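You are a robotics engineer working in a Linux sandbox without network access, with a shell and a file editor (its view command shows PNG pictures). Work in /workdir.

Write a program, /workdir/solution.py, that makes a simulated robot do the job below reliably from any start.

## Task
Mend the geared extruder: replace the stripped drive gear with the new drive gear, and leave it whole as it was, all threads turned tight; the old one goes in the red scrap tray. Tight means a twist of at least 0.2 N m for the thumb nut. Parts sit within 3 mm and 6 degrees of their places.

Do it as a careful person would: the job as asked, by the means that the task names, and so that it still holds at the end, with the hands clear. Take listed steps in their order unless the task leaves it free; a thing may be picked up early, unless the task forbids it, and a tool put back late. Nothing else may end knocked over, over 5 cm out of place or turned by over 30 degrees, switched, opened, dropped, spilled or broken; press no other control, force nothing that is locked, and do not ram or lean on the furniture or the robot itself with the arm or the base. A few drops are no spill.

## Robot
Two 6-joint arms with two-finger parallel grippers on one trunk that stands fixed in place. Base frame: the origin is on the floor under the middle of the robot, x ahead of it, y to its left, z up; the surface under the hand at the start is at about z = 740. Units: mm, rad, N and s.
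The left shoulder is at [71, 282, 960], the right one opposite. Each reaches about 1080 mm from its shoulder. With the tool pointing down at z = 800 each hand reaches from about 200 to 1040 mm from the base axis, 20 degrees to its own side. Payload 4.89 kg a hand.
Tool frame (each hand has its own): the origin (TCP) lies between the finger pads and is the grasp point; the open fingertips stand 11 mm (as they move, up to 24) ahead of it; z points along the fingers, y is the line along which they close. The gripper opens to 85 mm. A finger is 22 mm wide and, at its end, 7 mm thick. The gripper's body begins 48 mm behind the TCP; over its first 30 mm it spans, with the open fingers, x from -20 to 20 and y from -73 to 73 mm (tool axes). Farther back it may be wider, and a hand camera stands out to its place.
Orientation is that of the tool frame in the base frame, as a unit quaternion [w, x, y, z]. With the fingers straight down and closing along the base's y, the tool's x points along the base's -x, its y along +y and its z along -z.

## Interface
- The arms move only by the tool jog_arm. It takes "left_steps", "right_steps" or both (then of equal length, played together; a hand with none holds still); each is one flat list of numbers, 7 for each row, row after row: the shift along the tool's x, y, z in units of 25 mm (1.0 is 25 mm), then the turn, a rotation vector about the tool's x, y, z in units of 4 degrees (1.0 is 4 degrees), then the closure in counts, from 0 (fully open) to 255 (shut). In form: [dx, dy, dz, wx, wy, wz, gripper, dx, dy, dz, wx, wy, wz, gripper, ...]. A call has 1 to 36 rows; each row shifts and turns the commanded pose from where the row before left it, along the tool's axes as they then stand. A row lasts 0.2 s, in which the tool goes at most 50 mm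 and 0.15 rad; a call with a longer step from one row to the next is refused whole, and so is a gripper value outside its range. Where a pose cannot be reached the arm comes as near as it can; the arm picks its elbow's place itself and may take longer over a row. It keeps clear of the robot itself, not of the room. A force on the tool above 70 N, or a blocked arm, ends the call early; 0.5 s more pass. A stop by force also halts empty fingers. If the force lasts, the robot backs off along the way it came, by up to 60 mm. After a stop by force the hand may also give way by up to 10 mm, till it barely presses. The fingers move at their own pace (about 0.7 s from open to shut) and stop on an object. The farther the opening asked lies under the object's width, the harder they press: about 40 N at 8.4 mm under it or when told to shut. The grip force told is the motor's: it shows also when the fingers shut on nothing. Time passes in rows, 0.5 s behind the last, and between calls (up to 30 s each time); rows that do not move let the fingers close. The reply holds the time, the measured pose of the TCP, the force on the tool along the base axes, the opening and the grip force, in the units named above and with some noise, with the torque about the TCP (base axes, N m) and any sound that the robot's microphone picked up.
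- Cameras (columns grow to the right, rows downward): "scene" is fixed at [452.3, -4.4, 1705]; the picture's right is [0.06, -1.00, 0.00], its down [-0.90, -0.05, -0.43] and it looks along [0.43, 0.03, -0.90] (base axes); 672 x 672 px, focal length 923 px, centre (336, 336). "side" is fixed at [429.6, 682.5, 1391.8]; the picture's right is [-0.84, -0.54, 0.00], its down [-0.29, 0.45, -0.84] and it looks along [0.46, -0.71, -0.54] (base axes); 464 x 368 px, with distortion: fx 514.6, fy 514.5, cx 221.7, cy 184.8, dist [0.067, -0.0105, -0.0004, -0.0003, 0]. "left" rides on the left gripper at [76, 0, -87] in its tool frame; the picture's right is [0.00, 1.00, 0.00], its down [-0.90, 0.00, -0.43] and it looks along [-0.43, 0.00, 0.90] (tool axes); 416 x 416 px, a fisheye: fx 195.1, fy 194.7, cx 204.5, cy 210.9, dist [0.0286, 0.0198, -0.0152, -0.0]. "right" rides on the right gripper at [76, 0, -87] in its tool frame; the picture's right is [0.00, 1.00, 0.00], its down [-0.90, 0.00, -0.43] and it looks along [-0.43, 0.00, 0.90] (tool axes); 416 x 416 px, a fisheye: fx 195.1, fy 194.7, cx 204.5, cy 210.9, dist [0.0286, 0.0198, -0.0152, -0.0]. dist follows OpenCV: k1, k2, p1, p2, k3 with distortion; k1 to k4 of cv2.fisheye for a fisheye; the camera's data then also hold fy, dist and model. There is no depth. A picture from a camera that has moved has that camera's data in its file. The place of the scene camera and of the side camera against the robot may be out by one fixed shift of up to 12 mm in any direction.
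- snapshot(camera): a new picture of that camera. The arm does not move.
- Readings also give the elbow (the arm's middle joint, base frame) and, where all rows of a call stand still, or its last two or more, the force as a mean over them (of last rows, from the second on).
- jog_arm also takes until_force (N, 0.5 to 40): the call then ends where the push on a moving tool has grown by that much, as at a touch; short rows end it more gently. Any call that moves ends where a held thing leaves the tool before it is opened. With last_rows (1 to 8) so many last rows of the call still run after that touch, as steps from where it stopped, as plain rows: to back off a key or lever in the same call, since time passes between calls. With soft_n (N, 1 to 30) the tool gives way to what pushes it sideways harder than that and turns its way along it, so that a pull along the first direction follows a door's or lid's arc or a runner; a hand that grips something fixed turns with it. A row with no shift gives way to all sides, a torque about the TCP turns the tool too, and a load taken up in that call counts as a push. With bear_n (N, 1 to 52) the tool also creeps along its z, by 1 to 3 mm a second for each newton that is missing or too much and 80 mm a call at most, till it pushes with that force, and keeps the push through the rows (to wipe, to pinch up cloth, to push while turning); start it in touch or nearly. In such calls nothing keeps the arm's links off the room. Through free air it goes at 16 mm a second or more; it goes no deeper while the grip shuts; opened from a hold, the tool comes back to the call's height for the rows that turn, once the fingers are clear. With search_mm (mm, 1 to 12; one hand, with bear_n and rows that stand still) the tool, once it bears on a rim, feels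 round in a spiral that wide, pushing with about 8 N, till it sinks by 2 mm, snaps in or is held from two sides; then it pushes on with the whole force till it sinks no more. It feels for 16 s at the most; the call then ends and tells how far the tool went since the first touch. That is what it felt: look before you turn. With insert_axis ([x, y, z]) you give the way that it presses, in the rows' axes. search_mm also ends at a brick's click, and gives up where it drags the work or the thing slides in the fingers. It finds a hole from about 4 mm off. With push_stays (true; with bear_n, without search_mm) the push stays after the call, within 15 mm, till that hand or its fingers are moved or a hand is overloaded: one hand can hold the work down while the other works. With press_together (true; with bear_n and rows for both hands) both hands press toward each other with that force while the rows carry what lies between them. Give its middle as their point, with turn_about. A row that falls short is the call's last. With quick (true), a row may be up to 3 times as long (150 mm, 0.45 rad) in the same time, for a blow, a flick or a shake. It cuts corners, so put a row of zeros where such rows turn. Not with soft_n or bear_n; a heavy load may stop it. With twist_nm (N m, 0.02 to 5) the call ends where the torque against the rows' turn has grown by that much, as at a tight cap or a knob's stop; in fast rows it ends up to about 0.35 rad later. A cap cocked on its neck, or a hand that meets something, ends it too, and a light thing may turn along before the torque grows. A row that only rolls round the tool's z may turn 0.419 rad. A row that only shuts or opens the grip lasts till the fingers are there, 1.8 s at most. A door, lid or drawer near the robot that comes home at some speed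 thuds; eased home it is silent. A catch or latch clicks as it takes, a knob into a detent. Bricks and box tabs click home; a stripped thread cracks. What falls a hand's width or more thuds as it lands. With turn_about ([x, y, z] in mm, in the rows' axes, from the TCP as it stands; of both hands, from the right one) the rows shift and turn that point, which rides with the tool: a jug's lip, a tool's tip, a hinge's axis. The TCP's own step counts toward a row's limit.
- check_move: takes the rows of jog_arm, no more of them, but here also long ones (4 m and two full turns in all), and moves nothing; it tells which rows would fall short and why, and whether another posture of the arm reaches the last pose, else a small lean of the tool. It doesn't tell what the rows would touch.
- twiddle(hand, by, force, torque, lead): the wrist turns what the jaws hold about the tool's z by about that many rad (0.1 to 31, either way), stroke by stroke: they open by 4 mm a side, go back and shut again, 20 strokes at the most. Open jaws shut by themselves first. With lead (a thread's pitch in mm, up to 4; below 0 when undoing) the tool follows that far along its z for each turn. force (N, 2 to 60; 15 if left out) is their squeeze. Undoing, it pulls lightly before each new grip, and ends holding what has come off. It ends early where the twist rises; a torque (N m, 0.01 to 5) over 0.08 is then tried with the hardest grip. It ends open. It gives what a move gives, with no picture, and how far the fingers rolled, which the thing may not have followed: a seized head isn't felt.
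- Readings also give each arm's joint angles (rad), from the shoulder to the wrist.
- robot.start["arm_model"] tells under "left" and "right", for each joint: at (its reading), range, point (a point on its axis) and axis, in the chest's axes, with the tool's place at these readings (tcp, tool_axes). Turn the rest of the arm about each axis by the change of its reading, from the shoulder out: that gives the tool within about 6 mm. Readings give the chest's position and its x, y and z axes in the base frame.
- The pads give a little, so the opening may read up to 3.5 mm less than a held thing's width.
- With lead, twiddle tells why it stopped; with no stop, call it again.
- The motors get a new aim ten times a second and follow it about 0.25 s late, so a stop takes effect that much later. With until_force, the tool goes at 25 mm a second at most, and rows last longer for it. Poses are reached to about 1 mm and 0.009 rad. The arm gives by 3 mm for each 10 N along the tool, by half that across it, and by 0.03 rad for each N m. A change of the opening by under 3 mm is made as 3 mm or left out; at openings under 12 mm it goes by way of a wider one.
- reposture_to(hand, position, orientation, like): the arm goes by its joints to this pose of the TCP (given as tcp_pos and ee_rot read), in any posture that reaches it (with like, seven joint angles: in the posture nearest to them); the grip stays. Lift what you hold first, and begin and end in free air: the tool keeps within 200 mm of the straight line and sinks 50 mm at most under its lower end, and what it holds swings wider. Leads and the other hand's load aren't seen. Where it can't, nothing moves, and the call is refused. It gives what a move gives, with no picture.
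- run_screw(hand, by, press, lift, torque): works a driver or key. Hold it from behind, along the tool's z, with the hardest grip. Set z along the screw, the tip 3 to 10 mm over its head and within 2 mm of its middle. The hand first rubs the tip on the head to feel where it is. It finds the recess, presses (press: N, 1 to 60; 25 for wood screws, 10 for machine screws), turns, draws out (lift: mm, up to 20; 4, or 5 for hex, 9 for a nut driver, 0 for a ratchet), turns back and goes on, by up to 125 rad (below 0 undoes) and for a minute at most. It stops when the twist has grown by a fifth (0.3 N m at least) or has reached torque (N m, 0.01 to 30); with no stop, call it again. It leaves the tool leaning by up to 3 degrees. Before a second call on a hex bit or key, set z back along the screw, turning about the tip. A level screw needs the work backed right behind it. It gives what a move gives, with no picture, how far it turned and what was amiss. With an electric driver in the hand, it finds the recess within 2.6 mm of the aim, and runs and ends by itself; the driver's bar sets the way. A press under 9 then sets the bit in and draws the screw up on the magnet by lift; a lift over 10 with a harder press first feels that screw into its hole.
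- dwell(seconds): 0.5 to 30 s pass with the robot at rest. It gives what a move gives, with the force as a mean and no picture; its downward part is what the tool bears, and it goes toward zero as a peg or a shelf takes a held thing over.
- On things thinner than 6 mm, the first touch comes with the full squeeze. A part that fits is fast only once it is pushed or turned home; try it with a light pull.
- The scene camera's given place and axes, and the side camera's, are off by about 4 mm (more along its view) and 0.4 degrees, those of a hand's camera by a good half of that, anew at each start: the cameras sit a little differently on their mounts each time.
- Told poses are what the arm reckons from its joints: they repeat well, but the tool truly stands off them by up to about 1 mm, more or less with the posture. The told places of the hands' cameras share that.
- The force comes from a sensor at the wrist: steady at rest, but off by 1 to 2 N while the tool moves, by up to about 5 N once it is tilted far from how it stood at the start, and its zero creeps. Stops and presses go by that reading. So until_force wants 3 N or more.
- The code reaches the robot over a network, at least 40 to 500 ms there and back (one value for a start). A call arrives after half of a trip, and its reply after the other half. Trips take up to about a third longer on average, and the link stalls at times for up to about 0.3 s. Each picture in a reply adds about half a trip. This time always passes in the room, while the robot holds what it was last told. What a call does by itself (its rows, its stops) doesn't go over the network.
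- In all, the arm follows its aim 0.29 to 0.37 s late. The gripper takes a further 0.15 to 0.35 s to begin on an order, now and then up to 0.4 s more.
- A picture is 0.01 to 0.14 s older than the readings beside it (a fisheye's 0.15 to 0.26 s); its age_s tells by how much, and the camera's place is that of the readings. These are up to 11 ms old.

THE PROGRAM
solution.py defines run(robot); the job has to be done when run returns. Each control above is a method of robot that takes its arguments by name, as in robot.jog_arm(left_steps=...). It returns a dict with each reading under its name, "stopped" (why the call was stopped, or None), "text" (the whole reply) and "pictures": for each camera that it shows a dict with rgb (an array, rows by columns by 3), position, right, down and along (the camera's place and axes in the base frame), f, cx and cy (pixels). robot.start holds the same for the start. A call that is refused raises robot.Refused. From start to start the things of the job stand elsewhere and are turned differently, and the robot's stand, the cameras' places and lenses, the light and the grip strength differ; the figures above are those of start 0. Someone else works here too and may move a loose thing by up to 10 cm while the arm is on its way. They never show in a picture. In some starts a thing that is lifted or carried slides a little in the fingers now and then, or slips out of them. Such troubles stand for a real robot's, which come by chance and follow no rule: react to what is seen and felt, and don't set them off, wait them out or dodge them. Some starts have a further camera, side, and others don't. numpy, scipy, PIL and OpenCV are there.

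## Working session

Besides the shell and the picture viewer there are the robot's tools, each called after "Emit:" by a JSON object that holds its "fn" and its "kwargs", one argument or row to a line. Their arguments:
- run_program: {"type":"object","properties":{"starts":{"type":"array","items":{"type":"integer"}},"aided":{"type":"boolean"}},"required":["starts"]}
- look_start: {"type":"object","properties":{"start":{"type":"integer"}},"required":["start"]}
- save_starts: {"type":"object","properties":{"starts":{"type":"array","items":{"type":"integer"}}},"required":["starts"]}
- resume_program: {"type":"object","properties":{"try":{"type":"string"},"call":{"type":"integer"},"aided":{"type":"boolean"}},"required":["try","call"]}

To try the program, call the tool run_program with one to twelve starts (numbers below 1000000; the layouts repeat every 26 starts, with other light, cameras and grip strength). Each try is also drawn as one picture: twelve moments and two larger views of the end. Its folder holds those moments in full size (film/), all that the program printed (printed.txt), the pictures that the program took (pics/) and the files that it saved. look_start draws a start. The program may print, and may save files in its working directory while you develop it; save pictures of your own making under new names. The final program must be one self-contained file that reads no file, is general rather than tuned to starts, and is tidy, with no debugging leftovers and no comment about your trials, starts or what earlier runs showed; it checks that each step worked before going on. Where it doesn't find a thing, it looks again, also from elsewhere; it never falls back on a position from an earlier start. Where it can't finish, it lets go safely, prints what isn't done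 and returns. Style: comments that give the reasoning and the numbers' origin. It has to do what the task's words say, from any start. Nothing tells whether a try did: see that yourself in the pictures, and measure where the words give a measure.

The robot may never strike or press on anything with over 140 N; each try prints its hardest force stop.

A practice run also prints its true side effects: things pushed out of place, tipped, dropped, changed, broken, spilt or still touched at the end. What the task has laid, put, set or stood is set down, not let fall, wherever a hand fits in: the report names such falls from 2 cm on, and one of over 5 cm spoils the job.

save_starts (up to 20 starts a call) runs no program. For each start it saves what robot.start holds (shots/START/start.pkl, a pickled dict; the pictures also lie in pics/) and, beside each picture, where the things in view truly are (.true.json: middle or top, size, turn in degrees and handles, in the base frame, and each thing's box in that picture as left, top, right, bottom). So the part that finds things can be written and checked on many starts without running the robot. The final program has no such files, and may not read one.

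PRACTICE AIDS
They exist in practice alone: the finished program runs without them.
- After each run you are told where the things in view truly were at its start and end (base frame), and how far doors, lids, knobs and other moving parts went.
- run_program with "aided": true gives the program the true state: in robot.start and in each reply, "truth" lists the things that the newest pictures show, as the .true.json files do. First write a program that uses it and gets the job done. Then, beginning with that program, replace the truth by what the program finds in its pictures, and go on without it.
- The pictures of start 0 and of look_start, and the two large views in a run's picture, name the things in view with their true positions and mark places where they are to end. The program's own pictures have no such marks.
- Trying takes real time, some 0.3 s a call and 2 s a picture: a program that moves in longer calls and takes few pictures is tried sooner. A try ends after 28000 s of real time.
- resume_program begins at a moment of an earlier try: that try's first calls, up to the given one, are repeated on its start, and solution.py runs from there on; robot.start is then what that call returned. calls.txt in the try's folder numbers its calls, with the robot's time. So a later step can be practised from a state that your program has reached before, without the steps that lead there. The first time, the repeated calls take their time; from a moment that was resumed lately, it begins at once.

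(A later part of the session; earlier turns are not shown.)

```bash
cd /workdir; cat dev/p1.py
```

```text
"""Replace the stripped drive gear of a geared extruder.

The extruder stands loose (7 N), so one hand has to steady it while the other
works.  It is brought to a clear patch of bench that both hands reach, taken
apart in the reverse order of its assembly sheet (knob, thumb nuts, guard,
gear), built up again round the new gear, and put back where it stood.

Units are mm, N, N m and rad.  The parts' sizes were measured in hand-camera
pictures and with the jaws; where things lie is found anew in every run.
"""
import itertools
import math
from contextlib import suppress
from dataclasses import dataclass
from functools import partial

import cv2
import numpy as np
from scipy.ndimage import gaussian_filter1d, map_coordinates, maximum_filter1d
from scipy.optimize import least_squares
from scipy.spatial.transform import Rotation

BENCH = 740.0                    # height of the bench top, from the robot's data
UP = np.array([0.0, 0.0, 1.0])

# Heights on the extruder, above the bench.
DECK_TOP = 50.0                  # the gears lie on the deck
PINION_TOP = 62.0                # top of the pinion's teeth
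POST_TOP = 79.0                  # the guard lies on two posts
GUARD_TOP = 87.0
THREAD_TOP = 93.0                # above this a stud is a plain guide pin
KNOB_SEAT = 90.0
STUD_TOP = 101.0
SHAFT_TOP = 103.0
STUD_SPAN = 58.0                 # from the shaft to either stud
TRAY_FLOOR = 4.0
PITCH = 1.0                      # the studs are M6


def wrap(angle, period=2 * math.pi):
    return (angle + period / 2) % period - period / 2


def yawed(yaw):
    return Rotation.from_euler("z", yaw).as_matrix()


def heading(yaw):
    return np.array([math.cos(yaw), math.sin(yaw), 0.0])


def gap(a, b):
    """Distance between two points as seen from above."""
    return math.hypot(a[0] - b[0], a[1] - b[1])


@dataclass
class Pose:
    """A part's frame: origin in the middle of its underside, x along its length."""
    p: np.ndarray
    R: np.ndarray

    @classmethod
    def flat(cls, x, y, z, yaw=0.0):
        return cls(np.array([x, y, z], float), yawed(yaw))

    @property
    def yaw(self):
        return math.atan2(self.R[1, 0], self.R[0, 0])

    def __matmul__(self, other):
        return Pose(self.p + self.R @ other.p, self.R @ other.R)

    def inverse(self):
        return Pose(-self.R.T @ self.p, self.R.T)

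    def raised(self, height):
        return Pose(self.p + height * UP, self.R)

    def place(self, points):
        """Points given in this frame, in the base frame."""
        return points @ self.R.T + self.p

    def nudged(self, d):
        """Shifted by d[:3] and turned by d[3:], both in its own axes."""
        return self @ Pose(np.asarray(d[:3], float), Rotation.from_rotvec(d[3:]).as_matrix())


# ------------------------------------------------------------------ the parts

# An outline is a table with one row for each point on it: the point, the
# normal that leads out of the coloured material, and the depth of the wall
# below the point (whose foot is the visible outline where it faces the camera).

def circle(radius, z, wall=0.0, hole=False, x=0.0, count=40):
    a = np.linspace(0, 2 * math.pi, count, endpoint=False)
    n = np.c_[np.cos(a), np.sin(a), 0 * a]
    return np.c_[radius * n + [x, 0, z], -n if hole else n, np.full(count, wall)]


def rectangle(half_x, half_y, z, wall=0.0, hole=False, x=0.0, y=0.0, corner=2.0, spacing=3.0):
    rows = []
    for axis, reach, span in ((0, half_x, half_y), (1, half_y, half_x)):
        span -= corner
        for side in (-1, 1):
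            n = side * np.eye(3)[axis]
            for t in np.linspace(-span, span, max(2, round(2 * span / spacing))):
                point = reach * n + t * np.eye(3)[1 - axis] + [x, y, z]
                rows.append([*point, *(-n if hole else n), wall])
    return np.array(rows)


@dataclass(frozen=True, eq=False)
class Kind:
    name: str
    colour: str
    half: tuple              # half length and half width; equal for round things
    height: float
    outline: np.ndarray
    grip_width: float = 0.0
    grip_height: float = 0.0  # of the fingertips above the underside
    is_round: bool = True

    @property
    def face(self):
        """Points 3 mm inside the outline, which show the part's own colour."""
        return self.outline[:, :3] - 3 * self.outline[:, 3:6]

    @property
    def footprint(self):
        """Points on the underside, at most 12 mm apart."""
        x, y = np.meshgrid(*(np.linspace(-h, h, math.ceil(h / 6) + 1) for h in self.half))
        return np.c_[x.ravel(), y.ravel(), np.zeros(x.size)]


SLOTS = np.vstack([rectangle(6.7, 2.5, 8, hole=True, x=x, y=y, corner=1.7)
                   for x in (-31, 31) for y in (-10, 0, 10)])
GUARD_EDGES = np.vstack([rectangle(70, 20, 8, wall=8), SLOTS])
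GUARD_HOLES = np.vstack([circle(r, 8, hole=True, x=x, count=12)
                         for r, x in ((3.4, -STUD_SPAN), (4.4, 0), (3.4, STUD_SPAN))])
# The teeth blur a gear's rim, so its bore carries most of the fit.
GEAR_EDGES = np.vstack([circle(4.4, 27, hole=True), circle(24.0, 12, wall=12, count=24)])

KNOB = Kind("feed knob", "red", (15, 15), 18, circle(13.9, 15.5, wall=14.8), 30, 2.5)
NUT = Kind("thumb nut", "yellow", (13.5, 13.5), 14,
           np.vstack([circle(13.2, 14, wall=11.3), circle(5.45, 14, hole=True)]), 27, 2.5)
GUARD = Kind("gear guard", "teal", (70, 20), 8, np.vstack([GUARD_EDGES, GUARD_HOLES]), 40, 2, False)
# A gear is taken by its hub, with the fingertips just over its 12 mm plate.
NEW_GEAR = Kind("new drive gear", "green", (25.5, 25.5), 27, GEAR_EDGES, 20, 14.5)
OLD_GEAR = Kind("stripped drive gear", "brown", (25.5, 25.5), 27, GEAR_EDGES, 20, 14.5)
TRAY = Kind("scrap tray", "red", (55, 55), 28, rectangle(55, 55, 28, wall=26, corner=12, spacing=6),
            is_round=False)
# The extruder is seen, and carried, by its guard; without that, by its deck.
EXTRUDER = Kind("extruder", "teal", (72, 35), 108, GUARD_EDGES + [0, 0, POST_TOP, 0, 0, 0, 0],
                40, POST_TOP - 6, False)
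DECK = Kind("extruder deck", "navy", (72, 35), SHAFT_TOP, rectangle(70, 30, DECK_TOP, wall=8),
            is_round=False)

# The range of hue (degrees) and of saturation, once the bench is made grey.
COLOURS = {"red": (-18, 14, 0.5, 2), "yellow": (32, 62, 0.55, 2), "green": (66, 135, 0.42, 2),
           "teal": (160, 205, 0.2, 2), "navy": (212, 262, 0.25, 2), "brown": (-5, 40, 0.105, 0.45)}
# For edges: a mix of R, G and B that is zero on anything grey, so blind to shadows.
TINTS = {"red": (1, -0.5, -0.5), "yellow": (0.5, 0.5, -1), "green": (0, 1, -1),
         "teal": (-1, 1, 0), "navy": (0, -1, 1), "brown": (1, 0, -1)}


# --------------------------------------------------------------------- vision

class View:
    """One picture with its camera; `mount` corrects the camera's told place."""

    def __init__(self, picture, mount=np.zeros(6)):
        axes = np.array([picture["right"], picture["down"], picture["along"]], float).T
        self.told = Pose(np.array(picture["position"], float), Rotation.from_matrix(axes).as_matrix())
        self.camera = self.told.nudged(mount)
        self.focal = np.array([picture["f"], picture.get("fy", picture["f"])])
        self.centre = np.array([picture["cx"], picture["cy"]]) - 0.5
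        self.fisheye = picture.get("model") == "fisheye"
        self.k = np.array(picture.get("dist", [0] * 5), float)
        self.size = np.array(np.shape(picture["rgb"])[1::-1])
        self.masks = {}
        self.rgb = self._balanced(np.asarray(picture["rgb"], np.float32))
        self.hsv = cv2.cvtColor(cv2.GaussianBlur(self.rgb, (0, 0), 0.7), cv2.COLOR_RGB2HSV)

    def _balanced(self, rgb):
        """Scale the channels so that the bench, the commonest bright thing, reads 1."""
        x, y = np.meshgrid(np.arange(500, 950, 8.0), np.arange(-450, 450, 8.0))
        uv = self.project(np.c_[x.ravel(), y.ravel(), np.full(x.size, BENCH)])
        uv = uv[self.shows(uv)].astype(int)
        samples = rgb[uv[:, 1], uv[:, 0]] if len(uv) > 50 else rgb.reshape(-1, 3)
        low = samples.min(axis=1)
        return rgb / np.maximum(np.median(samples[low >= np.percentile(low, 60)], axis=0), 1)

    def _bend(self, angle):
        """Distance from the picture's centre, in focal lengths, of a ray at this angle."""
        k = self.k
        if self.fisheye:
            return angle * np.polyval([k[3], k[2], k[1], k[0], 1], angle ** 2)
        t = np.tan(angle)
        return t * np.polyval([k[4], k[1], k[0], 1], t ** 2)

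    @property
    def _widest(self):
        """Half angle of view, within which the lens formulas hold."""
        return 1.15 if self.fisheye else 0.75

    def project(self, points, camera=None):
        camera = camera or self.camera
        q = (np.asarray(points, float) - camera.p) @ camera.R
        side = np.hypot(q[..., 0], q[..., 1]) + 1e-9
        angle = np.arctan2(side, q[..., 2])
        radius = np.where(angle < self._widest, self._bend(np.minimum(angle, self._widest)), 10)
        return q[..., :2] * (radius / side)[..., None] * self.focal + self.centre

    def shows(self, uv):
        return ((uv > 1) & (uv < self.size - 2)).all(axis=-1)

    def on_plane(self, uv, z):
        """Where these pixels' rays meet the level z."""
        m = (np.asarray(uv, float) - self.centre) / self.focal
        radius = np.hypot(m[..., 0], m[..., 1]) + 1e-9
        angles = np.linspace(0, self._widest, 600)
        angle = np.interp(radius, self._bend(angles), angles)
        ray = np.concatenate([m * (np.sin(angle) / radius)[..., None], np.cos(angle)[..., None]], -1)
        ray = ray @ self.camera.R.T
        return self.camera.p + ray * ((z - self.camera.p[2]) / np.minimum(ray[..., 2:], -1e-3))

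    def mask(self, colour):
        if colour not in self.masks:
            hue, sat, value = np.moveaxis(self.hsv, -1, 0)
            if colour == "bench":    # grey, and no darker than the shadows on it
                self.masks[colour] = (sat < 0.13) & (value > 0.5)
            else:
                start, end, least, most = COLOURS[colour]
                self.masks[colour] = (((hue - start) % 360 < end - start) & (least < sat) & (sat < most)
                                      & (value > 0.13))
        return self.masks[colour]

    def coloured(self, colour, points):
        """Which of these points show this colour."""
        uv = self.project(points)
        inside = self.shows(uv)
        u, v = np.rint(uv * inside[:, None]).astype(int).T
        return self.mask(colour)[v, u] & inside

    def patches(self, colour):
        """The convex outlines, in pixels, of the patches of one colour."""
        mask = self.mask(colour).astype(np.uint8)
        for cleaning in (cv2.MORPH_CLOSE, cv2.MORPH_OPEN):    # grain, and the fringes of other colours
            mask = cv2.morphologyEx(mask, cleaning, np.ones((3, 3), np.uint8))
        contours = cv2.findContours(mask, cv2.RETR_LIST, cv2.CHAIN_APPROX_NONE)[0]
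        # A hole's contour runs the other way round, which makes its area positive.
        return [cv2.convexHull(c)[:, 0].astype(np.float32) for c in contours if cv2.contourArea(c, True) < -12]

    def silhouette(self, kind, pose):
        """The convex outline, in pixels, that a part would have there."""
        top = kind.outline[:, :3]
        points = np.vstack([top, top - np.outer(kind.outline[:, 6], UP)])
        return cv2.convexHull(self.project(pose.place(points)).astype(np.float32))[:, 0]


def centroid(polygon):
    m = cv2.moments(polygon)
    return np.array([m["m10"], m["m01"]]) / m["m00"] if m["m00"] > 0 else polygon.mean(axis=0)


def on_bench(p):
    """Within the stretch of bench that the hands can work on."""
    return 400 < p[0] < 1060 and abs(p[1]) < 520


def sightings(view, kind, base=BENCH):
    """Rough poses of all that has the part's colour and size, each with a score up to 1."""
    found = []
    for patch in view.patches(kind.colour):
        if kind.is_round:
            pose = Pose.flat(*view.on_plane(centroid(patch), base + kind.height / 2)[:2], base)
        else:
            corners = view.on_plane(patch, base + kind.height)[:, :2].astype(np.float32)
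            middle, (a, b), degrees = cv2.minAreaRect(corners)
            pose = Pose.flat(*middle, base, math.radians(degrees + (0 if a > b else 90)))
        if not on_bench(pose.p):
            continue
        # Slide the model's silhouette onto the patch, then compare the two.
        level = base + kind.height / 2
        pose.p += view.on_plane(centroid(patch), level) - view.on_plane(
            centroid(view.silhouette(kind, pose)), level)
        model = view.silhouette(kind, pose)
        common = cv2.intersectConvexConvex(patch, model)[0]
        score = common / (cv2.contourArea(patch) + cv2.contourArea(model) - common)
        if score > 0.3:
            found.append((score, pose))
    return found


def extruder_sightings(view):
    """The whole extruder shows as two nuts at the right distance with the knob midway."""
    nuts = [pose.p for _, pose in sightings(view, NUT, BENCH + GUARD_TOP)]
    knobs = [pose.p for _, pose in sightings(view, KNOB, BENCH + KNOB_SEAT)]
    found = []
    for i, a in enumerate(nuts):
        for b in nuts[:i]:
            middle = (a + b) / 2
            misfit = abs(gap(a, b) - 2 * STUD_SPAN) + min((gap(middle, k) for k in knobs), default=99)
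            if misfit < 16:
                found.append((1 - misfit / 40, Pose.flat(*middle[:2], BENCH, math.atan2(*(a - b)[1::-1]))))
    return found


def visible_outline(view, kind, pose):
    """The outline's points as the camera sees them, and their normals (part's frame)."""
    points, normals, wall = kind.outline[:, :3], kind.outline[:, 3:6], kind.outline[:, 6]
    eye = pose.R.T @ (view.camera.p - pose.p)
    facing = ((eye - points) * normals).sum(axis=1) > 0
    return points - np.outer(wall * facing, UP), normals


def find_edges(view, kind, pose, reach):
    """Look across the outline, up to `reach` pixels, for where the part's colour ends.

    Returns the model's points, the pixels found for them and the directions searched.
    """
    points, normals = visible_outline(view, kind, pose)
    world = pose.place(points)
    uv = view.project(world)
    along = view.project(world + 0.3 * np.cross(UP, normals) @ pose.R.T) - uv
    out = view.project(world + 0.3 * normals @ pose.R.T) - uv
    across = along[:, ::-1] * [1, -1] / (np.linalg.norm(along, axis=1, keepdims=True) + 1e-9)
    across *= np.sign((across * out).sum(axis=1, keepdims=True))

    steps = np.arange(-reach - 2, reach + 2.01, 0.25)
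    line = uv[:, None] + steps[:, None] * across[:, None]
    tint = view.rgb @ np.array(TINTS[kind.colour], np.float32)
    # Other colours can read below zero, which would pull the edge toward them.
    profile = map_coordinates(np.maximum(tint, 0), [line[..., 1], line[..., 0]], order=1)
    fall = -gaussian_filter1d(profile, 3, axis=1, order=1)
    best = 8 + np.argmax(fall[:, 8:-8], axis=1)
    rows = np.arange(len(uv))
    before, peak, after = (fall[rows, best + i] for i in (-1, 0, 1))
    offset = steps[best] + 0.25 * (after - before) / np.maximum(2 * (2 * peak - before - after), 1e-9)
    inner, outer = profile[rows, best - 8], profile[rows, best + 8]
    inside = np.rint(line[rows, best - 8]).astype(int).clip(0, view.size - 1)
    good = (view.shows(uv) & (peak >= before) & (peak >= after) & (inner - outer > 0.04)
            & (outer < 0.6 * inner) & view.mask(kind.colour)[inside[:, 1], inside[:, 0]])
    return points[good], (uv + offset[:, None] * across)[good], across[good]


def fit(views, kind, pose, free, mount=None):
    """Lay a part's outline on the pictures' edges.

    `free` gives the expected error of each of the pose's six numbers (0 holds it).
    With `mount`, the camera's mounting is fitted too, starting from that value.
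    Returns the pose, the fraction of the outline that lies on an edge, and the mounting.
    """
    # The hand cameras sit within some 2 mm and 0.25 degrees of their told places.
    spread = np.r_[free, np.zeros(6) if mount is None else [2.5] * 3 + [0.005] * 3]
    active = spread > 0
    state = np.r_[np.zeros(6), np.zeros(6) if mount is None else mount]

    def unpack(x):
        full = state.copy()
        full[active] = x * spread[active]
        return full

    def misses(x):
        full = unpack(x)
        at = pose.nudged(full[:6])
        out = []
        for view, (points, pixels, across) in zip(views, edges):
            camera = None if mount is None else view.told.nudged(full[6:])
            out.append(((view.project(at.place(points), camera) - pixels) * across).sum(axis=1))
        return np.concatenate(out)

    x = state[active] / spread[active]
    for reach, tolerance in ((6, 2.0), (4, 1.0), (2.5, 0.5), (2, 0.4)):
        edges = [find_edges(view, kind, pose.nudged(unpack(x)[:6]), reach) for view in views]
        x = least_squares(lambda x: np.r_[misses(x), 0.3 * x], x, loss="cauchy", f_scale=tolerance).x
        if mount is not None:
            for view in views:
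                view.camera = view.told.nudged(unpack(x)[6:])
    quality = (np.abs(misses(x)) < 1.2).sum() / (len(kind.outline) * len(views))
    return pose.nudged(unpack(x)[:6]), quality, unpack(x)[6:]


def slide_freedom(kind):
    """A thing that lies flat can only shift and, unless it is round, turn."""
    return [5, 5, 0, 0, 0, 0 if kind.is_round else 0.1]


def measure(view, kind, guesses):
    """The pose that fits the picture best, starting from each guess; None if none fits."""
    best, least = None, 0.2
    for guess in guesses:
        pose, quality, _ = fit([view], kind, guess, slide_freedom(kind))
        # The fingers may hide much of a part, but the bench never shows through it.
        if quality > least and view.coloured("bench", pose.place(kind.face)).mean() < 0.12:
            best, least = pose, quality
    return best
```

```bash
cd /workdir; cat dev/p2.py
```

```text
# ------------------------------------------------------------------- the arms

STILL = np.zeros(6)
ROLL_LIMIT = 2.95                # the wrists turn 3.05 rad either way
FULL_OPENING = 85.0


class Setback(Exception):
    """A step has gone wrong; after a fresh look it may be tried again."""


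def pointing(yaw, lean=0.0):
    """Tool axes with the fingers down, then tipped toward `yaw`; the camera is behind them."""
    return yawed(yaw) @ np.diag([-1.0, 1.0, -1.0]) @ Rotation.from_euler("y", -lean).as_matrix()


def tip_length(opening):
    """How far the fingertips, which swing on 57 mm links, stand ahead of the TCP."""
    return math.sqrt(57.15 ** 2 - (opening / 2 - 5.8) ** 2) - 32.85


def grasp_on(kind, pose, turn=0.0, lean=0.0):
    """The tool pose that takes a part; a leaning finger, 22 mm wide, dips one corner."""
    axes = pointing(pose.yaw + turn, lean)
    tips = pose.p + (kind.grip_height + 11 * math.sin(lean)) * UP
    return Pose(tips - tip_length(kind.grip_width) * axes[:, 2], axes)


def hand_balls(tool, opening):
    """The gripper as balls (x, y, z, radius): fingers, knuckles, body and camera."""
    y = opening / 2
    finger = np.array([[0, y + 4, tip_length(opening) - 11, 11], [0, y + 12, -18, 14],
                       [0, y / 2 + 32, -58, 21]])
    balls = np.vstack([finger, finger * [1, -1, 1, 1], [[0, 0, -95, 42], [0, 0, -150, 45], [76, 0, -87, 25]]])
    return np.c_[tool.place(balls[:, :3]), balls[:, 3]]


def part_balls(kind, pose):
    return np.pad(pose.place(kind.footprint), ((0, 0), (0, 1)))


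def headroom(balls, things, margin):
    """How far the balls stay above those things (kind, pose) that lie within `margin` in plan."""
    room = math.inf
    for kind, pose in things:
        outside = np.maximum(np.abs((balls[:, :3] - pose.p) @ pose.R)[:, :2] - kind.half, 0)
        near = balls[np.linalg.norm(outside, axis=1) < balls[:, 3] + margin]
        room = min(room, (near[:, 2] - near[:, 3]).min(initial=math.inf) - pose.p[2] - kind.height)
    return room


class Hand:
    """One arm.  Its rows count from the pose last commanded, which `aim` keeps track of."""

    def __init__(self, robot, name, readings):
        self.robot, self.name, self.readings = robot, name, readings
        self.side = 1 if name == "left" else -1
        self.shoulder = np.array([60.0, 420.0 * self.side, 960.0])   # on the first joint's axis
        self.aim = self.pose
        self.opening = FULL_OPENING      # as last asked for
        self.mount = np.zeros(6)         # correction to the camera's told place
        self.load = None                 # the part that it carries,
        self.hold = None                 # and that part's pose in the tool frame

    def reading(self, what):
        return self.readings[f"{self.name}_{what}"]

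    @property
    def pose(self):
        w, x, y, z = self.reading("ee_rot")
        return Pose(np.array(self.reading("tcp_pos"), float), Rotation.from_quat([x, y, z, w]).as_matrix())

    @property
    def width(self):
        return self.reading("gripper_width")

    @property
    def wound(self):
        """The wrist's angle, counted clockwise as seen from behind the tool."""
        return -self.side * self.reading("joint angles")[6]

    def grips(self, width):
        """The pads give, so the opening may read up to 3.5 mm short."""
        return width - 4.5 < self.width < width + 3

    # From the arm model: links of 425 and 392 mm and a wrist link of 100 mm move in one
    # upright plane; the wrist's centre lies 134 mm beside it and 242 mm behind the TCP.

    def _arm_plane(self, tool):
        wrist = tool.p - 242 * tool.R[:, 2] - self.shoulder
        offset = math.asin(134 / max(math.hypot(wrist[0], wrist[1]), 134))
        return wrist, math.atan2(wrist[1], wrist[0]) + self.side * offset

    def wound_at(self, tool):
        return wrap(self._arm_plane(tool)[1] - math.atan2(-tool.R[0, 1], tool.R[1, 1]))

    def slack(self, tool):
        """How much farther the arm could stretch than this pose needs."""
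        wrist, bearing = self._arm_plane(tool)
        out = heading(bearing)
        tilt = math.atan2(tool.R[:, 2] @ out, -tool.R[2, 2])
        return 817 - math.hypot(wrist @ out - 100 * math.cos(tilt), wrist[2] - 100 * math.sin(tilt))

    def reaches(self, tool, slack):
        return self.slack(tool) >= slack and abs(self.wound_at(tool)) < ROLL_LIMIT - 0.15

    def within_reach(self, tool):
        """The pose, drawn in toward the shoulder if need be."""
        inward = -heading(self._arm_plane(tool)[1])
        return Pose(tool.p + max(0, 4 - self.slack(tool)) * 1.1 * inward, tool.R)

    def between(self, a, b, pace):
        """Poses from a to b, a row apart, turning the way that the wrist's range allows."""
        spin = (self._arm_plane(b)[1] - self.wound_at(b)) - (self._arm_plane(a)[1] - self.wound_at(a))
        rest = Rotation.from_matrix(a.R.T @ yawed(-spin) @ b.R).as_rotvec()
        rows = max(np.linalg.norm(b.p - a.p) / pace, (abs(spin) + np.linalg.norm(rest)) / 0.14, 1)
        return [Pose(a.p + t * (b.p - a.p), yawed(t * spin) @ a.R @ Rotation.from_rotvec(t * rest).as_matrix())
                for t in np.linspace(0, 1, math.ceil(rows) + 1)]

    def rows_through(self, ways, pace):
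        rows = []
        for start, goal in zip([self.aim, *ways], ways):
            path = self.between(start, goal, pace)
            for a, b in zip(path, path[1:]):
                step = a.inverse() @ b
                rows.append(np.r_[step.p, Rotation.from_matrix(step.R).as_rotvec()])
        return rows

    @staticmethod
    def rolls(angle, pace=0.415):
        """Rows that only roll the wrist; such a row may turn 0.419 rad."""
        count = max(1, math.ceil(abs(angle) / pace))
        return [np.r_[0, 0, 0, 0, 0, angle / count]] * count

    def play(self, rows, opening=None, **options):
        """Run rows of a shift and a turn in the tool's axes; tell why they were cut short, if so."""
        if opening is not None:
            self.opening = opening
        closure = min(255.0, 3 * (85.3 - self.opening))
        stopped = None
        while rows and not stopped:
            flat = []
            for row in rows[:36]:
                self.aim = self.aim.nudged(row)
                flat += [*map(float, row[:3] / 25), *map(float, np.degrees(row[3:]) / 4), closure]
            rows = rows[36:]
            self.readings.update(self.robot.jog_arm(**{self.name + "_steps": flat}, **options))
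            stopped = self.readings["stopped"]
        if stopped or "bear_n" in options:
            self.aim = self.pose
        if self.load and self.width < self.load.kind.grip_width - 8:
            lost, self.load = self.load, None
            lost.lose(self.pose)
            raise Setback(f"the {lost.kind.name} has slipped out of the fingers")
        return stopped

    def move(self, *ways, opening=None, pace=40):
        """Go through free air.  The last row stands still, for sharp pictures and readings."""
        stopped = self.play(self.rows_through(ways, pace) + [STILL], opening)
        miss = self.aim.inverse() @ self.pose
        distance, angle = np.linalg.norm(miss.p), Rotation.from_matrix(miss.R).magnitude()
        if distance > 3 or angle > 0.025:    # more than the joints' friction explains
            self.aim = self.pose
        if stopped or distance > 15:
            raise Setback(f"the {self.name} arm did not get there ({stopped or 'out of reach'})")

    def settle(self, goal):
        """Take out the millimetre or so by which friction leaves the tool off its aim."""
        for slop in (0.3, 0.9, 0.9):     # each move brings some 0.4 mm of scatter of its own
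            here = self.pose
            turn = goal.R @ here.R.T
            if (gap(here.p, goal.p) < slop and abs(here.p[2] - goal.p[2]) < 1.5
                    and Rotation.from_matrix(turn).magnitude() < 0.015 * slop):
                return
            self.move(Pose(self.aim.p + goal.p - here.p, turn @ self.aim.R), pace=20)

    def feel(self, shift, force=5, pace=4):
        """Move straight and gently, stopping at a touch; tell whether there was one."""
        start, way = self.aim, shift / np.linalg.norm(shift)
        touched = self.play(self.rows_through([Pose(start.p + shift, start.R)], pace), until_force=force)
        if touched:    # the commanded pose stays on the line, as far as the tool got
            self.aim = Pose(start.p + way * ((self.pose.p - start.p) @ way), start.R)
        return bool(touched)

    def set_jaws(self, opening):
        self.play([STILL, STILL], opening)

    def balls(self, tool):
        """The gripper and its load, were the tool at this pose."""
        balls = hand_balls(tool, max(self.opening, self.width))
        return np.vstack([balls, part_balls(self.load.kind, tool @ self.hold)]) if self.load else balls
```

```bash
cd /workdir; sed -n 1,380p dev/p3.py
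```

```text
# -------------------------------------------------------------------- the job

LEANS = np.radians([0, 10, 20, 30])    # a lean outward gains some 4 mm of reach a degree
SPARE_OPENING = 20.0                   # open jaws stand this much wider than the part
NUT_RUN = 6.4                          # a nut's travel from tight to free, 6 mm of thread and its start
KNOB_RUN = 5.0                         # the knob's bore grips over about this length

# Both arms reach here with room to lean, and the bench's edge is still a hand away.
SITE = np.array([575.0, 20.0])
# Room to keep free: on the bench, the lanes at either end of the extruder in which the
# steadying hand's camera hangs; above them, that hand's fingers and its rising wrist,
# each with its distance from the extruder's middle.
LANES = Kind("lanes", "", (330, 38), 30, None, is_round=False)
BERTH = ((Kind("fingers", "", (75, 30), 105, None, is_round=False), 80),
         (Kind("wrist", "", (70, 135), 260, None, is_round=False), 245))

BENCH_GRID = np.array([[x, y, BENCH, 0] for x in range(400, 1100, 10) for y in range(-520, 521, 10)])


def has_room(kind, tool, things, margin):
    """Whether the hand, opened for a part of this kind, can come straight down to this pose."""
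    return headroom(hand_balls(tool, kind.grip_width + SPARE_OPENING), things, margin) > 5


@dataclass(eq=False)
class Part:
    kind: Kind
    hand: Hand = None        # the hand that takes it off and puts it on
    seat: Pose = None        # its place in `Job.frame`, turned as the hand is that works on it
    pin_top: float = 0.0     # height of what it is slid over
    on_pin: float = None     # its height above the seat, while it is on the extruder
    pose: Pose = None        # where it lies on the bench; None if it does not, or is lost
    lost_at: Pose = None

    def lose(self, last):
        self.pose, self.on_pin, self.lost_at = None, None, last


class Job:
    def __init__(self, robot):
        self.robot = robot
        readings = dict(robot.start)
        self.left, self.right = self.hands = [Hand(robot, name, readings) for name in ("left", "right")]
        self.holder = None               # the hand that steadies the extruder
        self.home = None                 # where the extruder stood
        self.bare = np.zeros(len(BENCH_GRID), bool)    # the cells that were seen to be bench

        # A hand cannot work at the end where the other holds, so each takes the nut on its own side.
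        # The right hand works on the guard and the gears with its camera turned to its own side.
        self.extruder, self.tray = Part(EXTRUDER), Part(TRAY)
        self.new_gear = Part(NEW_GEAR, self.right, Pose.flat(0, 0, DECK_TOP, math.pi / 2), SHAFT_TOP)
        self.old_gear = Part(OLD_GEAR, self.right, self.new_gear.seat, SHAFT_TOP, 0.0)
        self.guard = Part(GUARD, self.right, Pose.flat(0, 0, POST_TOP, math.pi / 2), SHAFT_TOP, 0.0)
        self.knob = Part(KNOB, self.left, Pose.flat(0, 0, KNOB_SEAT), SHAFT_TOP, 0.0)
        self.left_nut, self.right_nut = (
            Part(NUT, hand, Pose.flat(0, hand.side * STUD_SPAN, GUARD_TOP), STUD_TOP, 0.0) for hand in self.hands)
        self.parts = [self.extruder, self.tray, self.new_gear, self.old_gear, self.guard, self.knob,
                      self.left_nut, self.right_nut]

    # ---- where things are

    @property
    def frame(self):
        """The extruder's pose with y along its length, pointing to the robot's left."""
        pose = self.extruder.pose
        return Pose.flat(*pose.p, wrap(pose.yaw + math.pi / 2, math.pi))

    def where(self, part):
        if part.on_pin is None or self.extruder.pose is None:
            return part.pose
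        return (self.frame @ part.seat).raised(part.on_pin)

    def is_scrapped(self, part):
        return part is self.old_gear and part.pose and gap(part.pose.p, self.tray.pose.p) < 35

    def in_lanes(self, part):
        return headroom(part_balls(part.kind, part.pose), [(LANES, self.extruder.pose)], 15) < math.inf

    def other(self, hand):
        return self.right if hand is self.left else self.left

    def berth(self, hand):
        return [(kind, self.frame @ Pose.flat(0, hand.side * distance, 0)) for kind, distance in BERTH]

    def things(self, *but):
        """What stands on the bench, as (kind, pose)."""
        things = [(part.kind, part.pose) for part in self.parts if part.pose and part not in but]
        return things + self.berth(self.holder) if self.holder and self.holder not in but else things

    # ---- looking

    def take_in(self, view):
        """Learn from any picture where there is bench, and whether something has been moved."""
        self.bare |= view.coloured("bench", BENCH_GRID[:, :3])
        for part in self.parts:
            if part.pose and part is not self.extruder:
                score, pose = self.sight(view, part)
                if score > 0.75 and gap(pose.p, part.pose.p) > 30:
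                    part.pose = pose
        return view

    def look(self, camera):
        mount = {hand.name: hand.mount for hand in self.hands}.get(camera, STILL)
        return self.take_in(View(self.robot.snapshot(camera=camera)["pictures"][camera], mount))

    def appearance(self, part):
        return DECK if part is self.extruder and self.guard.on_pin is None else part.kind

    def sight(self, view, part):
        """The best rough pose of a part in a picture, with its score; (0, None) if there is none."""
        kind = self.appearance(part)
        whole = None not in (self.knob.on_pin, self.left_nut.on_pin, self.right_nut.on_pin)
        found = extruder_sightings(view) if kind is EXTRUDER and whole else sightings(view, kind)
        twins = [view.silhouette(other.kind, self.where(other)) for other in self.parts
                 if other is not part and other.kind.colour == kind.colour and self.where(other)
                 and other is not self.extruder and part is not self.extruder]
        best = 0, None
        for score, pose in found:
            u, v = view.project(pose.p + kind.height / 2 * UP)
            taken = any(cv2.pointPolygonTest(twin, (u, v), True) > -3 for twin in twins)
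            if part.pose is None and part.lost_at:    # far off, it may be its picture on the sheet
                score *= min(1, 1.15 - gap(pose.p, part.lost_at.p) / 800)
            # Nothing is moved by more than 10 cm; the rest allows for a rough sighting.
            if score > best[0] and not taken and (part.pose is None or gap(pose.p, part.pose.p) < 135):
                # A picture does not tell one end from the other, nor a round part's turn.
                known = part.pose.yaw if part.pose else 0.0
                yaw = known if kind.is_round else known + wrap(pose.yaw - known, math.pi)
                best = score, Pose.flat(*pose.p, yaw)
        return best

    def observe(self, view, part):
        """Bring a part's pose up to date from a close picture; tell whether it is now exact."""
        if part.on_pin is not None:
            part = self.extruder
        kind = self.appearance(part)
        rough = self.sight(view, part)[1]
        exact = measure(view, kind, [part.pose, rough] if rough else [part.pose])
        # The deck's edges give a millimetre or two, so the guard's last measure is worth more.
        if kind is DECK and (self.holder or exact and gap(exact.p, part.pose.p) < 4):
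            return True
        if not (exact or rough):
            part.lose(part.pose)
            raise Setback(f"the {part.kind.name} is not where it was")
        part.pose = exact or rough
        return exact is not None

    def seen_on_pin(self, view, part):
        """The height above its seat at which the picture shows a part; None if it is not there."""
        seat = self.frame @ part.seat
        shares = {height: view.coloured(part.kind.colour, seat.raised(height).place(part.kind.face)).mean()
                  for height in np.arange(0, part.pin_top - part.seat.p[2], 2.0)}
        height = max(shares, key=shares.get)
        return height if shares[height] > 0.5 else None

    def wider_views(self):
        """Pictures of the bench from one place after another."""
        for camera in ("scene", "side"):
            if camera in self.robot.start["pictures"]:
                yield self.look(camera)
        for hand in self.hands:
            for x, y, yaw in ((560, 150, 0), (780, 220, -0.8), (720, -40, 0.8), (780, -20, 0)):
                self.travel(hand, Pose(np.array([x, hand.side * y, 960.0]), pointing(hand.side * yaw)), 85)
                yield self.look(hand.name)
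            self.rest(hand)

    def find(self, part):
        """Look for a part whose place is not known, first on its own pin."""
        if part.seat and self.home:
            self.travel(part.hand, Pose(self.frame.p + 170 * UP, pointing(0)), FULL_OPENING)
            part.on_pin = self.seen_on_pin(self.look(part.hand.name), part)
            self.rest(part.hand)
            if part.on_pin is not None:
                return
        best = 0, None
        for view in self.wider_views():
            best = max(best, self.sight(view, part), key=lambda sighting: sighting[0])
            if best[0] > 0.65:
                break
        for hand in self.hands:
            self.rest(hand)
        if best[0] < 0.45:
            raise Setback(f"the {part.kind.name} is nowhere to be seen")
        part.pose = best[1]

    def find_missing(self):
        for part in self.parts:
            if part.pose is None and part.on_pin is None:
                self.find(part)

    def survey(self):
        views = [self.take_in(View(picture)) for picture in self.robot.start["pictures"].values()]
        for part in (self.extruder, self.tray, self.new_gear):
            score, pose = max((self.sight(view, part) for view in views), key=lambda sighting: sighting[0])
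            if part.pose is None and score > 0.55:
                part.pose = pose
        for hand in self.hands:
            self.rest(hand)
        self.find_missing()

    def calibrate(self, hand):
        """Find how the camera truly sits, by looking at the guard from three sides of the tool's axis."""
        self.rest(self.other(hand))
        first = math.copysign(1.5, -hand.aim.R[0, 1])    # the side that the hand faces already
        views = []
        for yaw, height in ((first, 150), (0, 210), (-first, 150)):
            self.travel(hand, Pose(self.extruder.pose.p + height * UP, pointing(yaw)), FULL_OPENING)
            views.append(self.look(hand.name))
            if len(views) == 1:
                self.observe(views[0], self.extruder)
                continue
            pose, quality, mount = fit(views, EXTRUDER, self.extruder.pose, slide_freedom(EXTRUDER), hand.mount)
            if quality < 0.4:
                raise Setback("the pictures of the guard do not agree")
            self.extruder.pose, hand.mount = pose, mount

    # ---- choosing grasps and places

    def best_way(self, hand, kind, pose, things, leans=LEANS):
        """The least turn and lean with which a hand takes a part there: (cost, turn, lean) or None.

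        The camera stays on the robot's side, away from the sheet that stands behind the things.
        """
        turns = np.radians(np.arange(-90, 91, 15)) - pose.yaw if kind.is_round else (0, math.pi)
        for way in sorted((abs(turn) + 6 * lean, turn, lean) for turn in turns for lean in leans):
            tool = grasp_on(kind, pose, *way[1:])
            if hand.reaches(tool, 15 if kind.is_round else 3) and has_room(kind, tool, things, 8):
                return way
        return None

    def ways_for(self, part, pose):
        ways = [(self.best_way(hand, part.kind, pose, self.things(part)), hand) for hand in self.hands]
        return [(way, hand) for way, hand in ways if way]

    def best_hand(self, part, pose):
        ways = self.ways_for(part, pose)
        if not ways:
            raise Setback(f"neither hand can get at the {part.kind.name}")
        way, hand = min(ways, key=lambda option: option[0][0] - (option[1] is part.hand))
        return hand, way[1:]

    def handy(self, part, pose):
        """Whether its hand can take a part there upright while the other steadies the extruder."""
        things = self.things(part, self.holder) + self.berth(self.other(part.hand))
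        return self.best_way(part.hand, part.kind, pose, things, [0]) is not None

    @staticmethod
    def spots_round(point, yaw, reach):
        steps = np.arange(-reach, reach + 1, 15)
        for dx, dy in sorted(itertools.product(steps, steps), key=lambda d: math.hypot(*d)):
            yield Pose.flat(point[0] + dx, point[1] + dy, BENCH, yaw)

    def is_free(self, kind, spot, things, margin=28):
        """Clear of the known things by more than their places are in doubt, and seen to be bench."""
        return (on_bench(spot.p) and headroom(part_balls(kind, spot), things, margin) == math.inf
                and headroom(BENCH_GRID[~self.bare], [(kind, spot)], 15) == math.inf)

    # ---- moving about

    def travel(self, hand, goal, opening=None):
        """Go straight toward a pose, as low as is safe, and stop above it if it lies lower than that."""
        if opening is not None:
            hand.opening = opening
        things = self.things(hand)
        ways = hand.between(hand.aim, goal, 30)
        heights = []
        for way in ways:
            balls = hand.balls(way)
            # 38 mm clears a tray or gear that has been moved unseen.
            room = min(headroom(balls, things, 25) - 12, (balls[:, 2] - balls[:, 3]).min() - BENCH - 38)
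            heights.append(way.p[2] + max(0, -room))
        # Rise a step early, come down a step late, and do not dip on the way.
        path = maximum_filter1d(heights, 3)
        path = np.minimum(np.maximum.accumulate(path), np.maximum.accumulate(path[::-1])[::-1])
        ways = [way.raised(z - way.p[2]) for way, z in zip([*ways, goal], [*path, heights[-1]])]
        hand.move(*map(hand.within_reach, ways), pace=30 if hand.load else 45)

    def rest(self, hand):
        """Wait at the hand's own side, out of the other arm's way and of the scene camera's view."""
        goal = Pose(np.array([540.0, hand.side * 380.0, 960.0]), pointing(0))
        if gap(hand.aim.p, goal.p) > 20:
            self.travel(hand, goal)

    def withdraw(self, hand):
        """Open the jaws a little and go straight up."""
        hand.load = None
        hand.set_jaws(min(FULL_OPENING, max(hand.opening, hand.width + 14)))
        self.travel(hand, hand.aim)

    def hold_deck(self, hand):
        """Hold the extruder by the end of its deck, leaning 55 degrees to leave room above."""
        if self.holder is hand:
            return
        self.let_go()
        self.rest(self.other(hand))
        for _ in range(3):
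            self.travel(hand, self.frame @ Pose(np.array([0, hand.side * 40, 165.0]), pointing(0)), FULL_OPENING)
            if self.observe(self.look(hand.name), self.extruder):
                break
        grasp = self.frame @ Pose(np.array([0, hand.side * 50, DECK_TOP - 5]),
                                  pointing(-hand.side * math.pi / 2, math.radians(55)))
        self.travel(hand, grasp.nudged([0, 0, -85, 0, 0, 0]))
        self.holder = hand
        if hand.feel(grasp.p - hand.pose.p, force=8, pace=5):
            raise Setback("the steadying hand met something")
        hand.set_jaws(0)
        if not hand.grips(60):
            raise Setback("the steadying hand missed the deck")
        hand.play(hand.rows_through([hand.aim.raised(-2)], 2))    # about 8 N against the knob's pull

    def let_go(self):
        hand, self.holder = self.holder, None
        if hand:
            hand.play(hand.rows_through([hand.aim.raised(2)], 2))
            hand.set_jaws(FULL_OPENING)
            hand.move(hand.aim.nudged([0, 0, -85, 0, 0, 0]))

    def pull_aside(self, part):
        """Slide the extruder along its lane, till a part that has fallen beside it lies past its end."""
        along = (self.frame.inverse() @ part.pose).p[1]
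        hand = self.right if along > 0 else self.left
        self.hold_deck(hand)
        shift = hand.side * max(40, 140 - abs(along)) * self.frame.R[:, 1]
        hand.move(Pose(hand.aim.p + shift, hand.aim.R), pace=10)
        self.extruder.pose = Pose(self.extruder.pose.p + shift, self.extruder.pose.R)
        self.let_go()

    def steady_for(self, part):
        """Clear the lanes, and have the other hand hold the extruder for the work on this part."""
        for loose in self.parts:
            if loose.seat and loose.pose and self.in_lanes(loose) and not self.is_scrapped(loose):
                self.bring_near(loose)
        self.hold_deck(self.other(part.hand))

    # ---- taking and putting down

    def reach_for(self, hand, part, way=None, leans=LEANS):
        """Look at a part from just above, and bring the open fingers round it."""
        if part.on_pin is not None:
            way = way or (0, 0)
        for _ in range(4):
            before = self.where(part)
            chosen = way or self.best_way(hand, part.kind, before, self.things(part), leans)
            if not chosen:
                raise Setback(f"the {hand.name} hand cannot get at the {part.kind.name}")
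            turn, lean = chosen[-2:]
            self.travel(hand, grasp_on(part.kind, before, turn, lean).raised(40),
                        part.kind.grip_width + SPARE_OPENING)
            exact = self.observe(self.look(hand.name), part)
            grasp = grasp_on(part.kind, self.where(part), turn, lean)
            if (exact and gap(self.where(part).p, before.p) < 12
                    and (way or has_room(part.kind, grasp, self.things(part), 3))):
                break
        else:
            raise Setback(f"the {part.kind.name} cannot be made out")
        hand.settle(hand.within_reach(grasp.raised(hand.pose.p[2] - grasp.p[2])))
        if hand.feel(grasp.p - hand.pose.p, force=6, pace=5) and hand.pose.p[2] > grasp.p[2] + 3:
            raise Setback(f"the fingers met something above the {part.kind.name}")
        if part.on_pin is not None:
            hand.settle(grasp)

    def grip(self, hand, part):
        hand.set_jaws(0)
        if not hand.grips(part.kind.grip_width):
            raise Setback(f"the fingers missed the {part.kind.name}")
        tool, pose = hand.pose, self.where(part)
        if part is not self.extruder:    # which way the others point does not matter
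            pose = Pose.flat(*pose.p, math.atan2(-tool.R[0, 1], tool.R[1, 1]))
        hand.hold = tool.inverse() @ pose
        hand.hold.p[1] = 0               # the jaws have centred it

    def take(self, hand, part, way=None, leans=LEANS):
        """Take a part from the bench, or off the extruder."""
        self.reach_for(hand, part, way, leans)
        if part.on_pin is not None and part.kind is NUT:
            self.unscrew(hand, part)
        else:
            self.grip(hand, part)
            if part.on_pin is not None:
```

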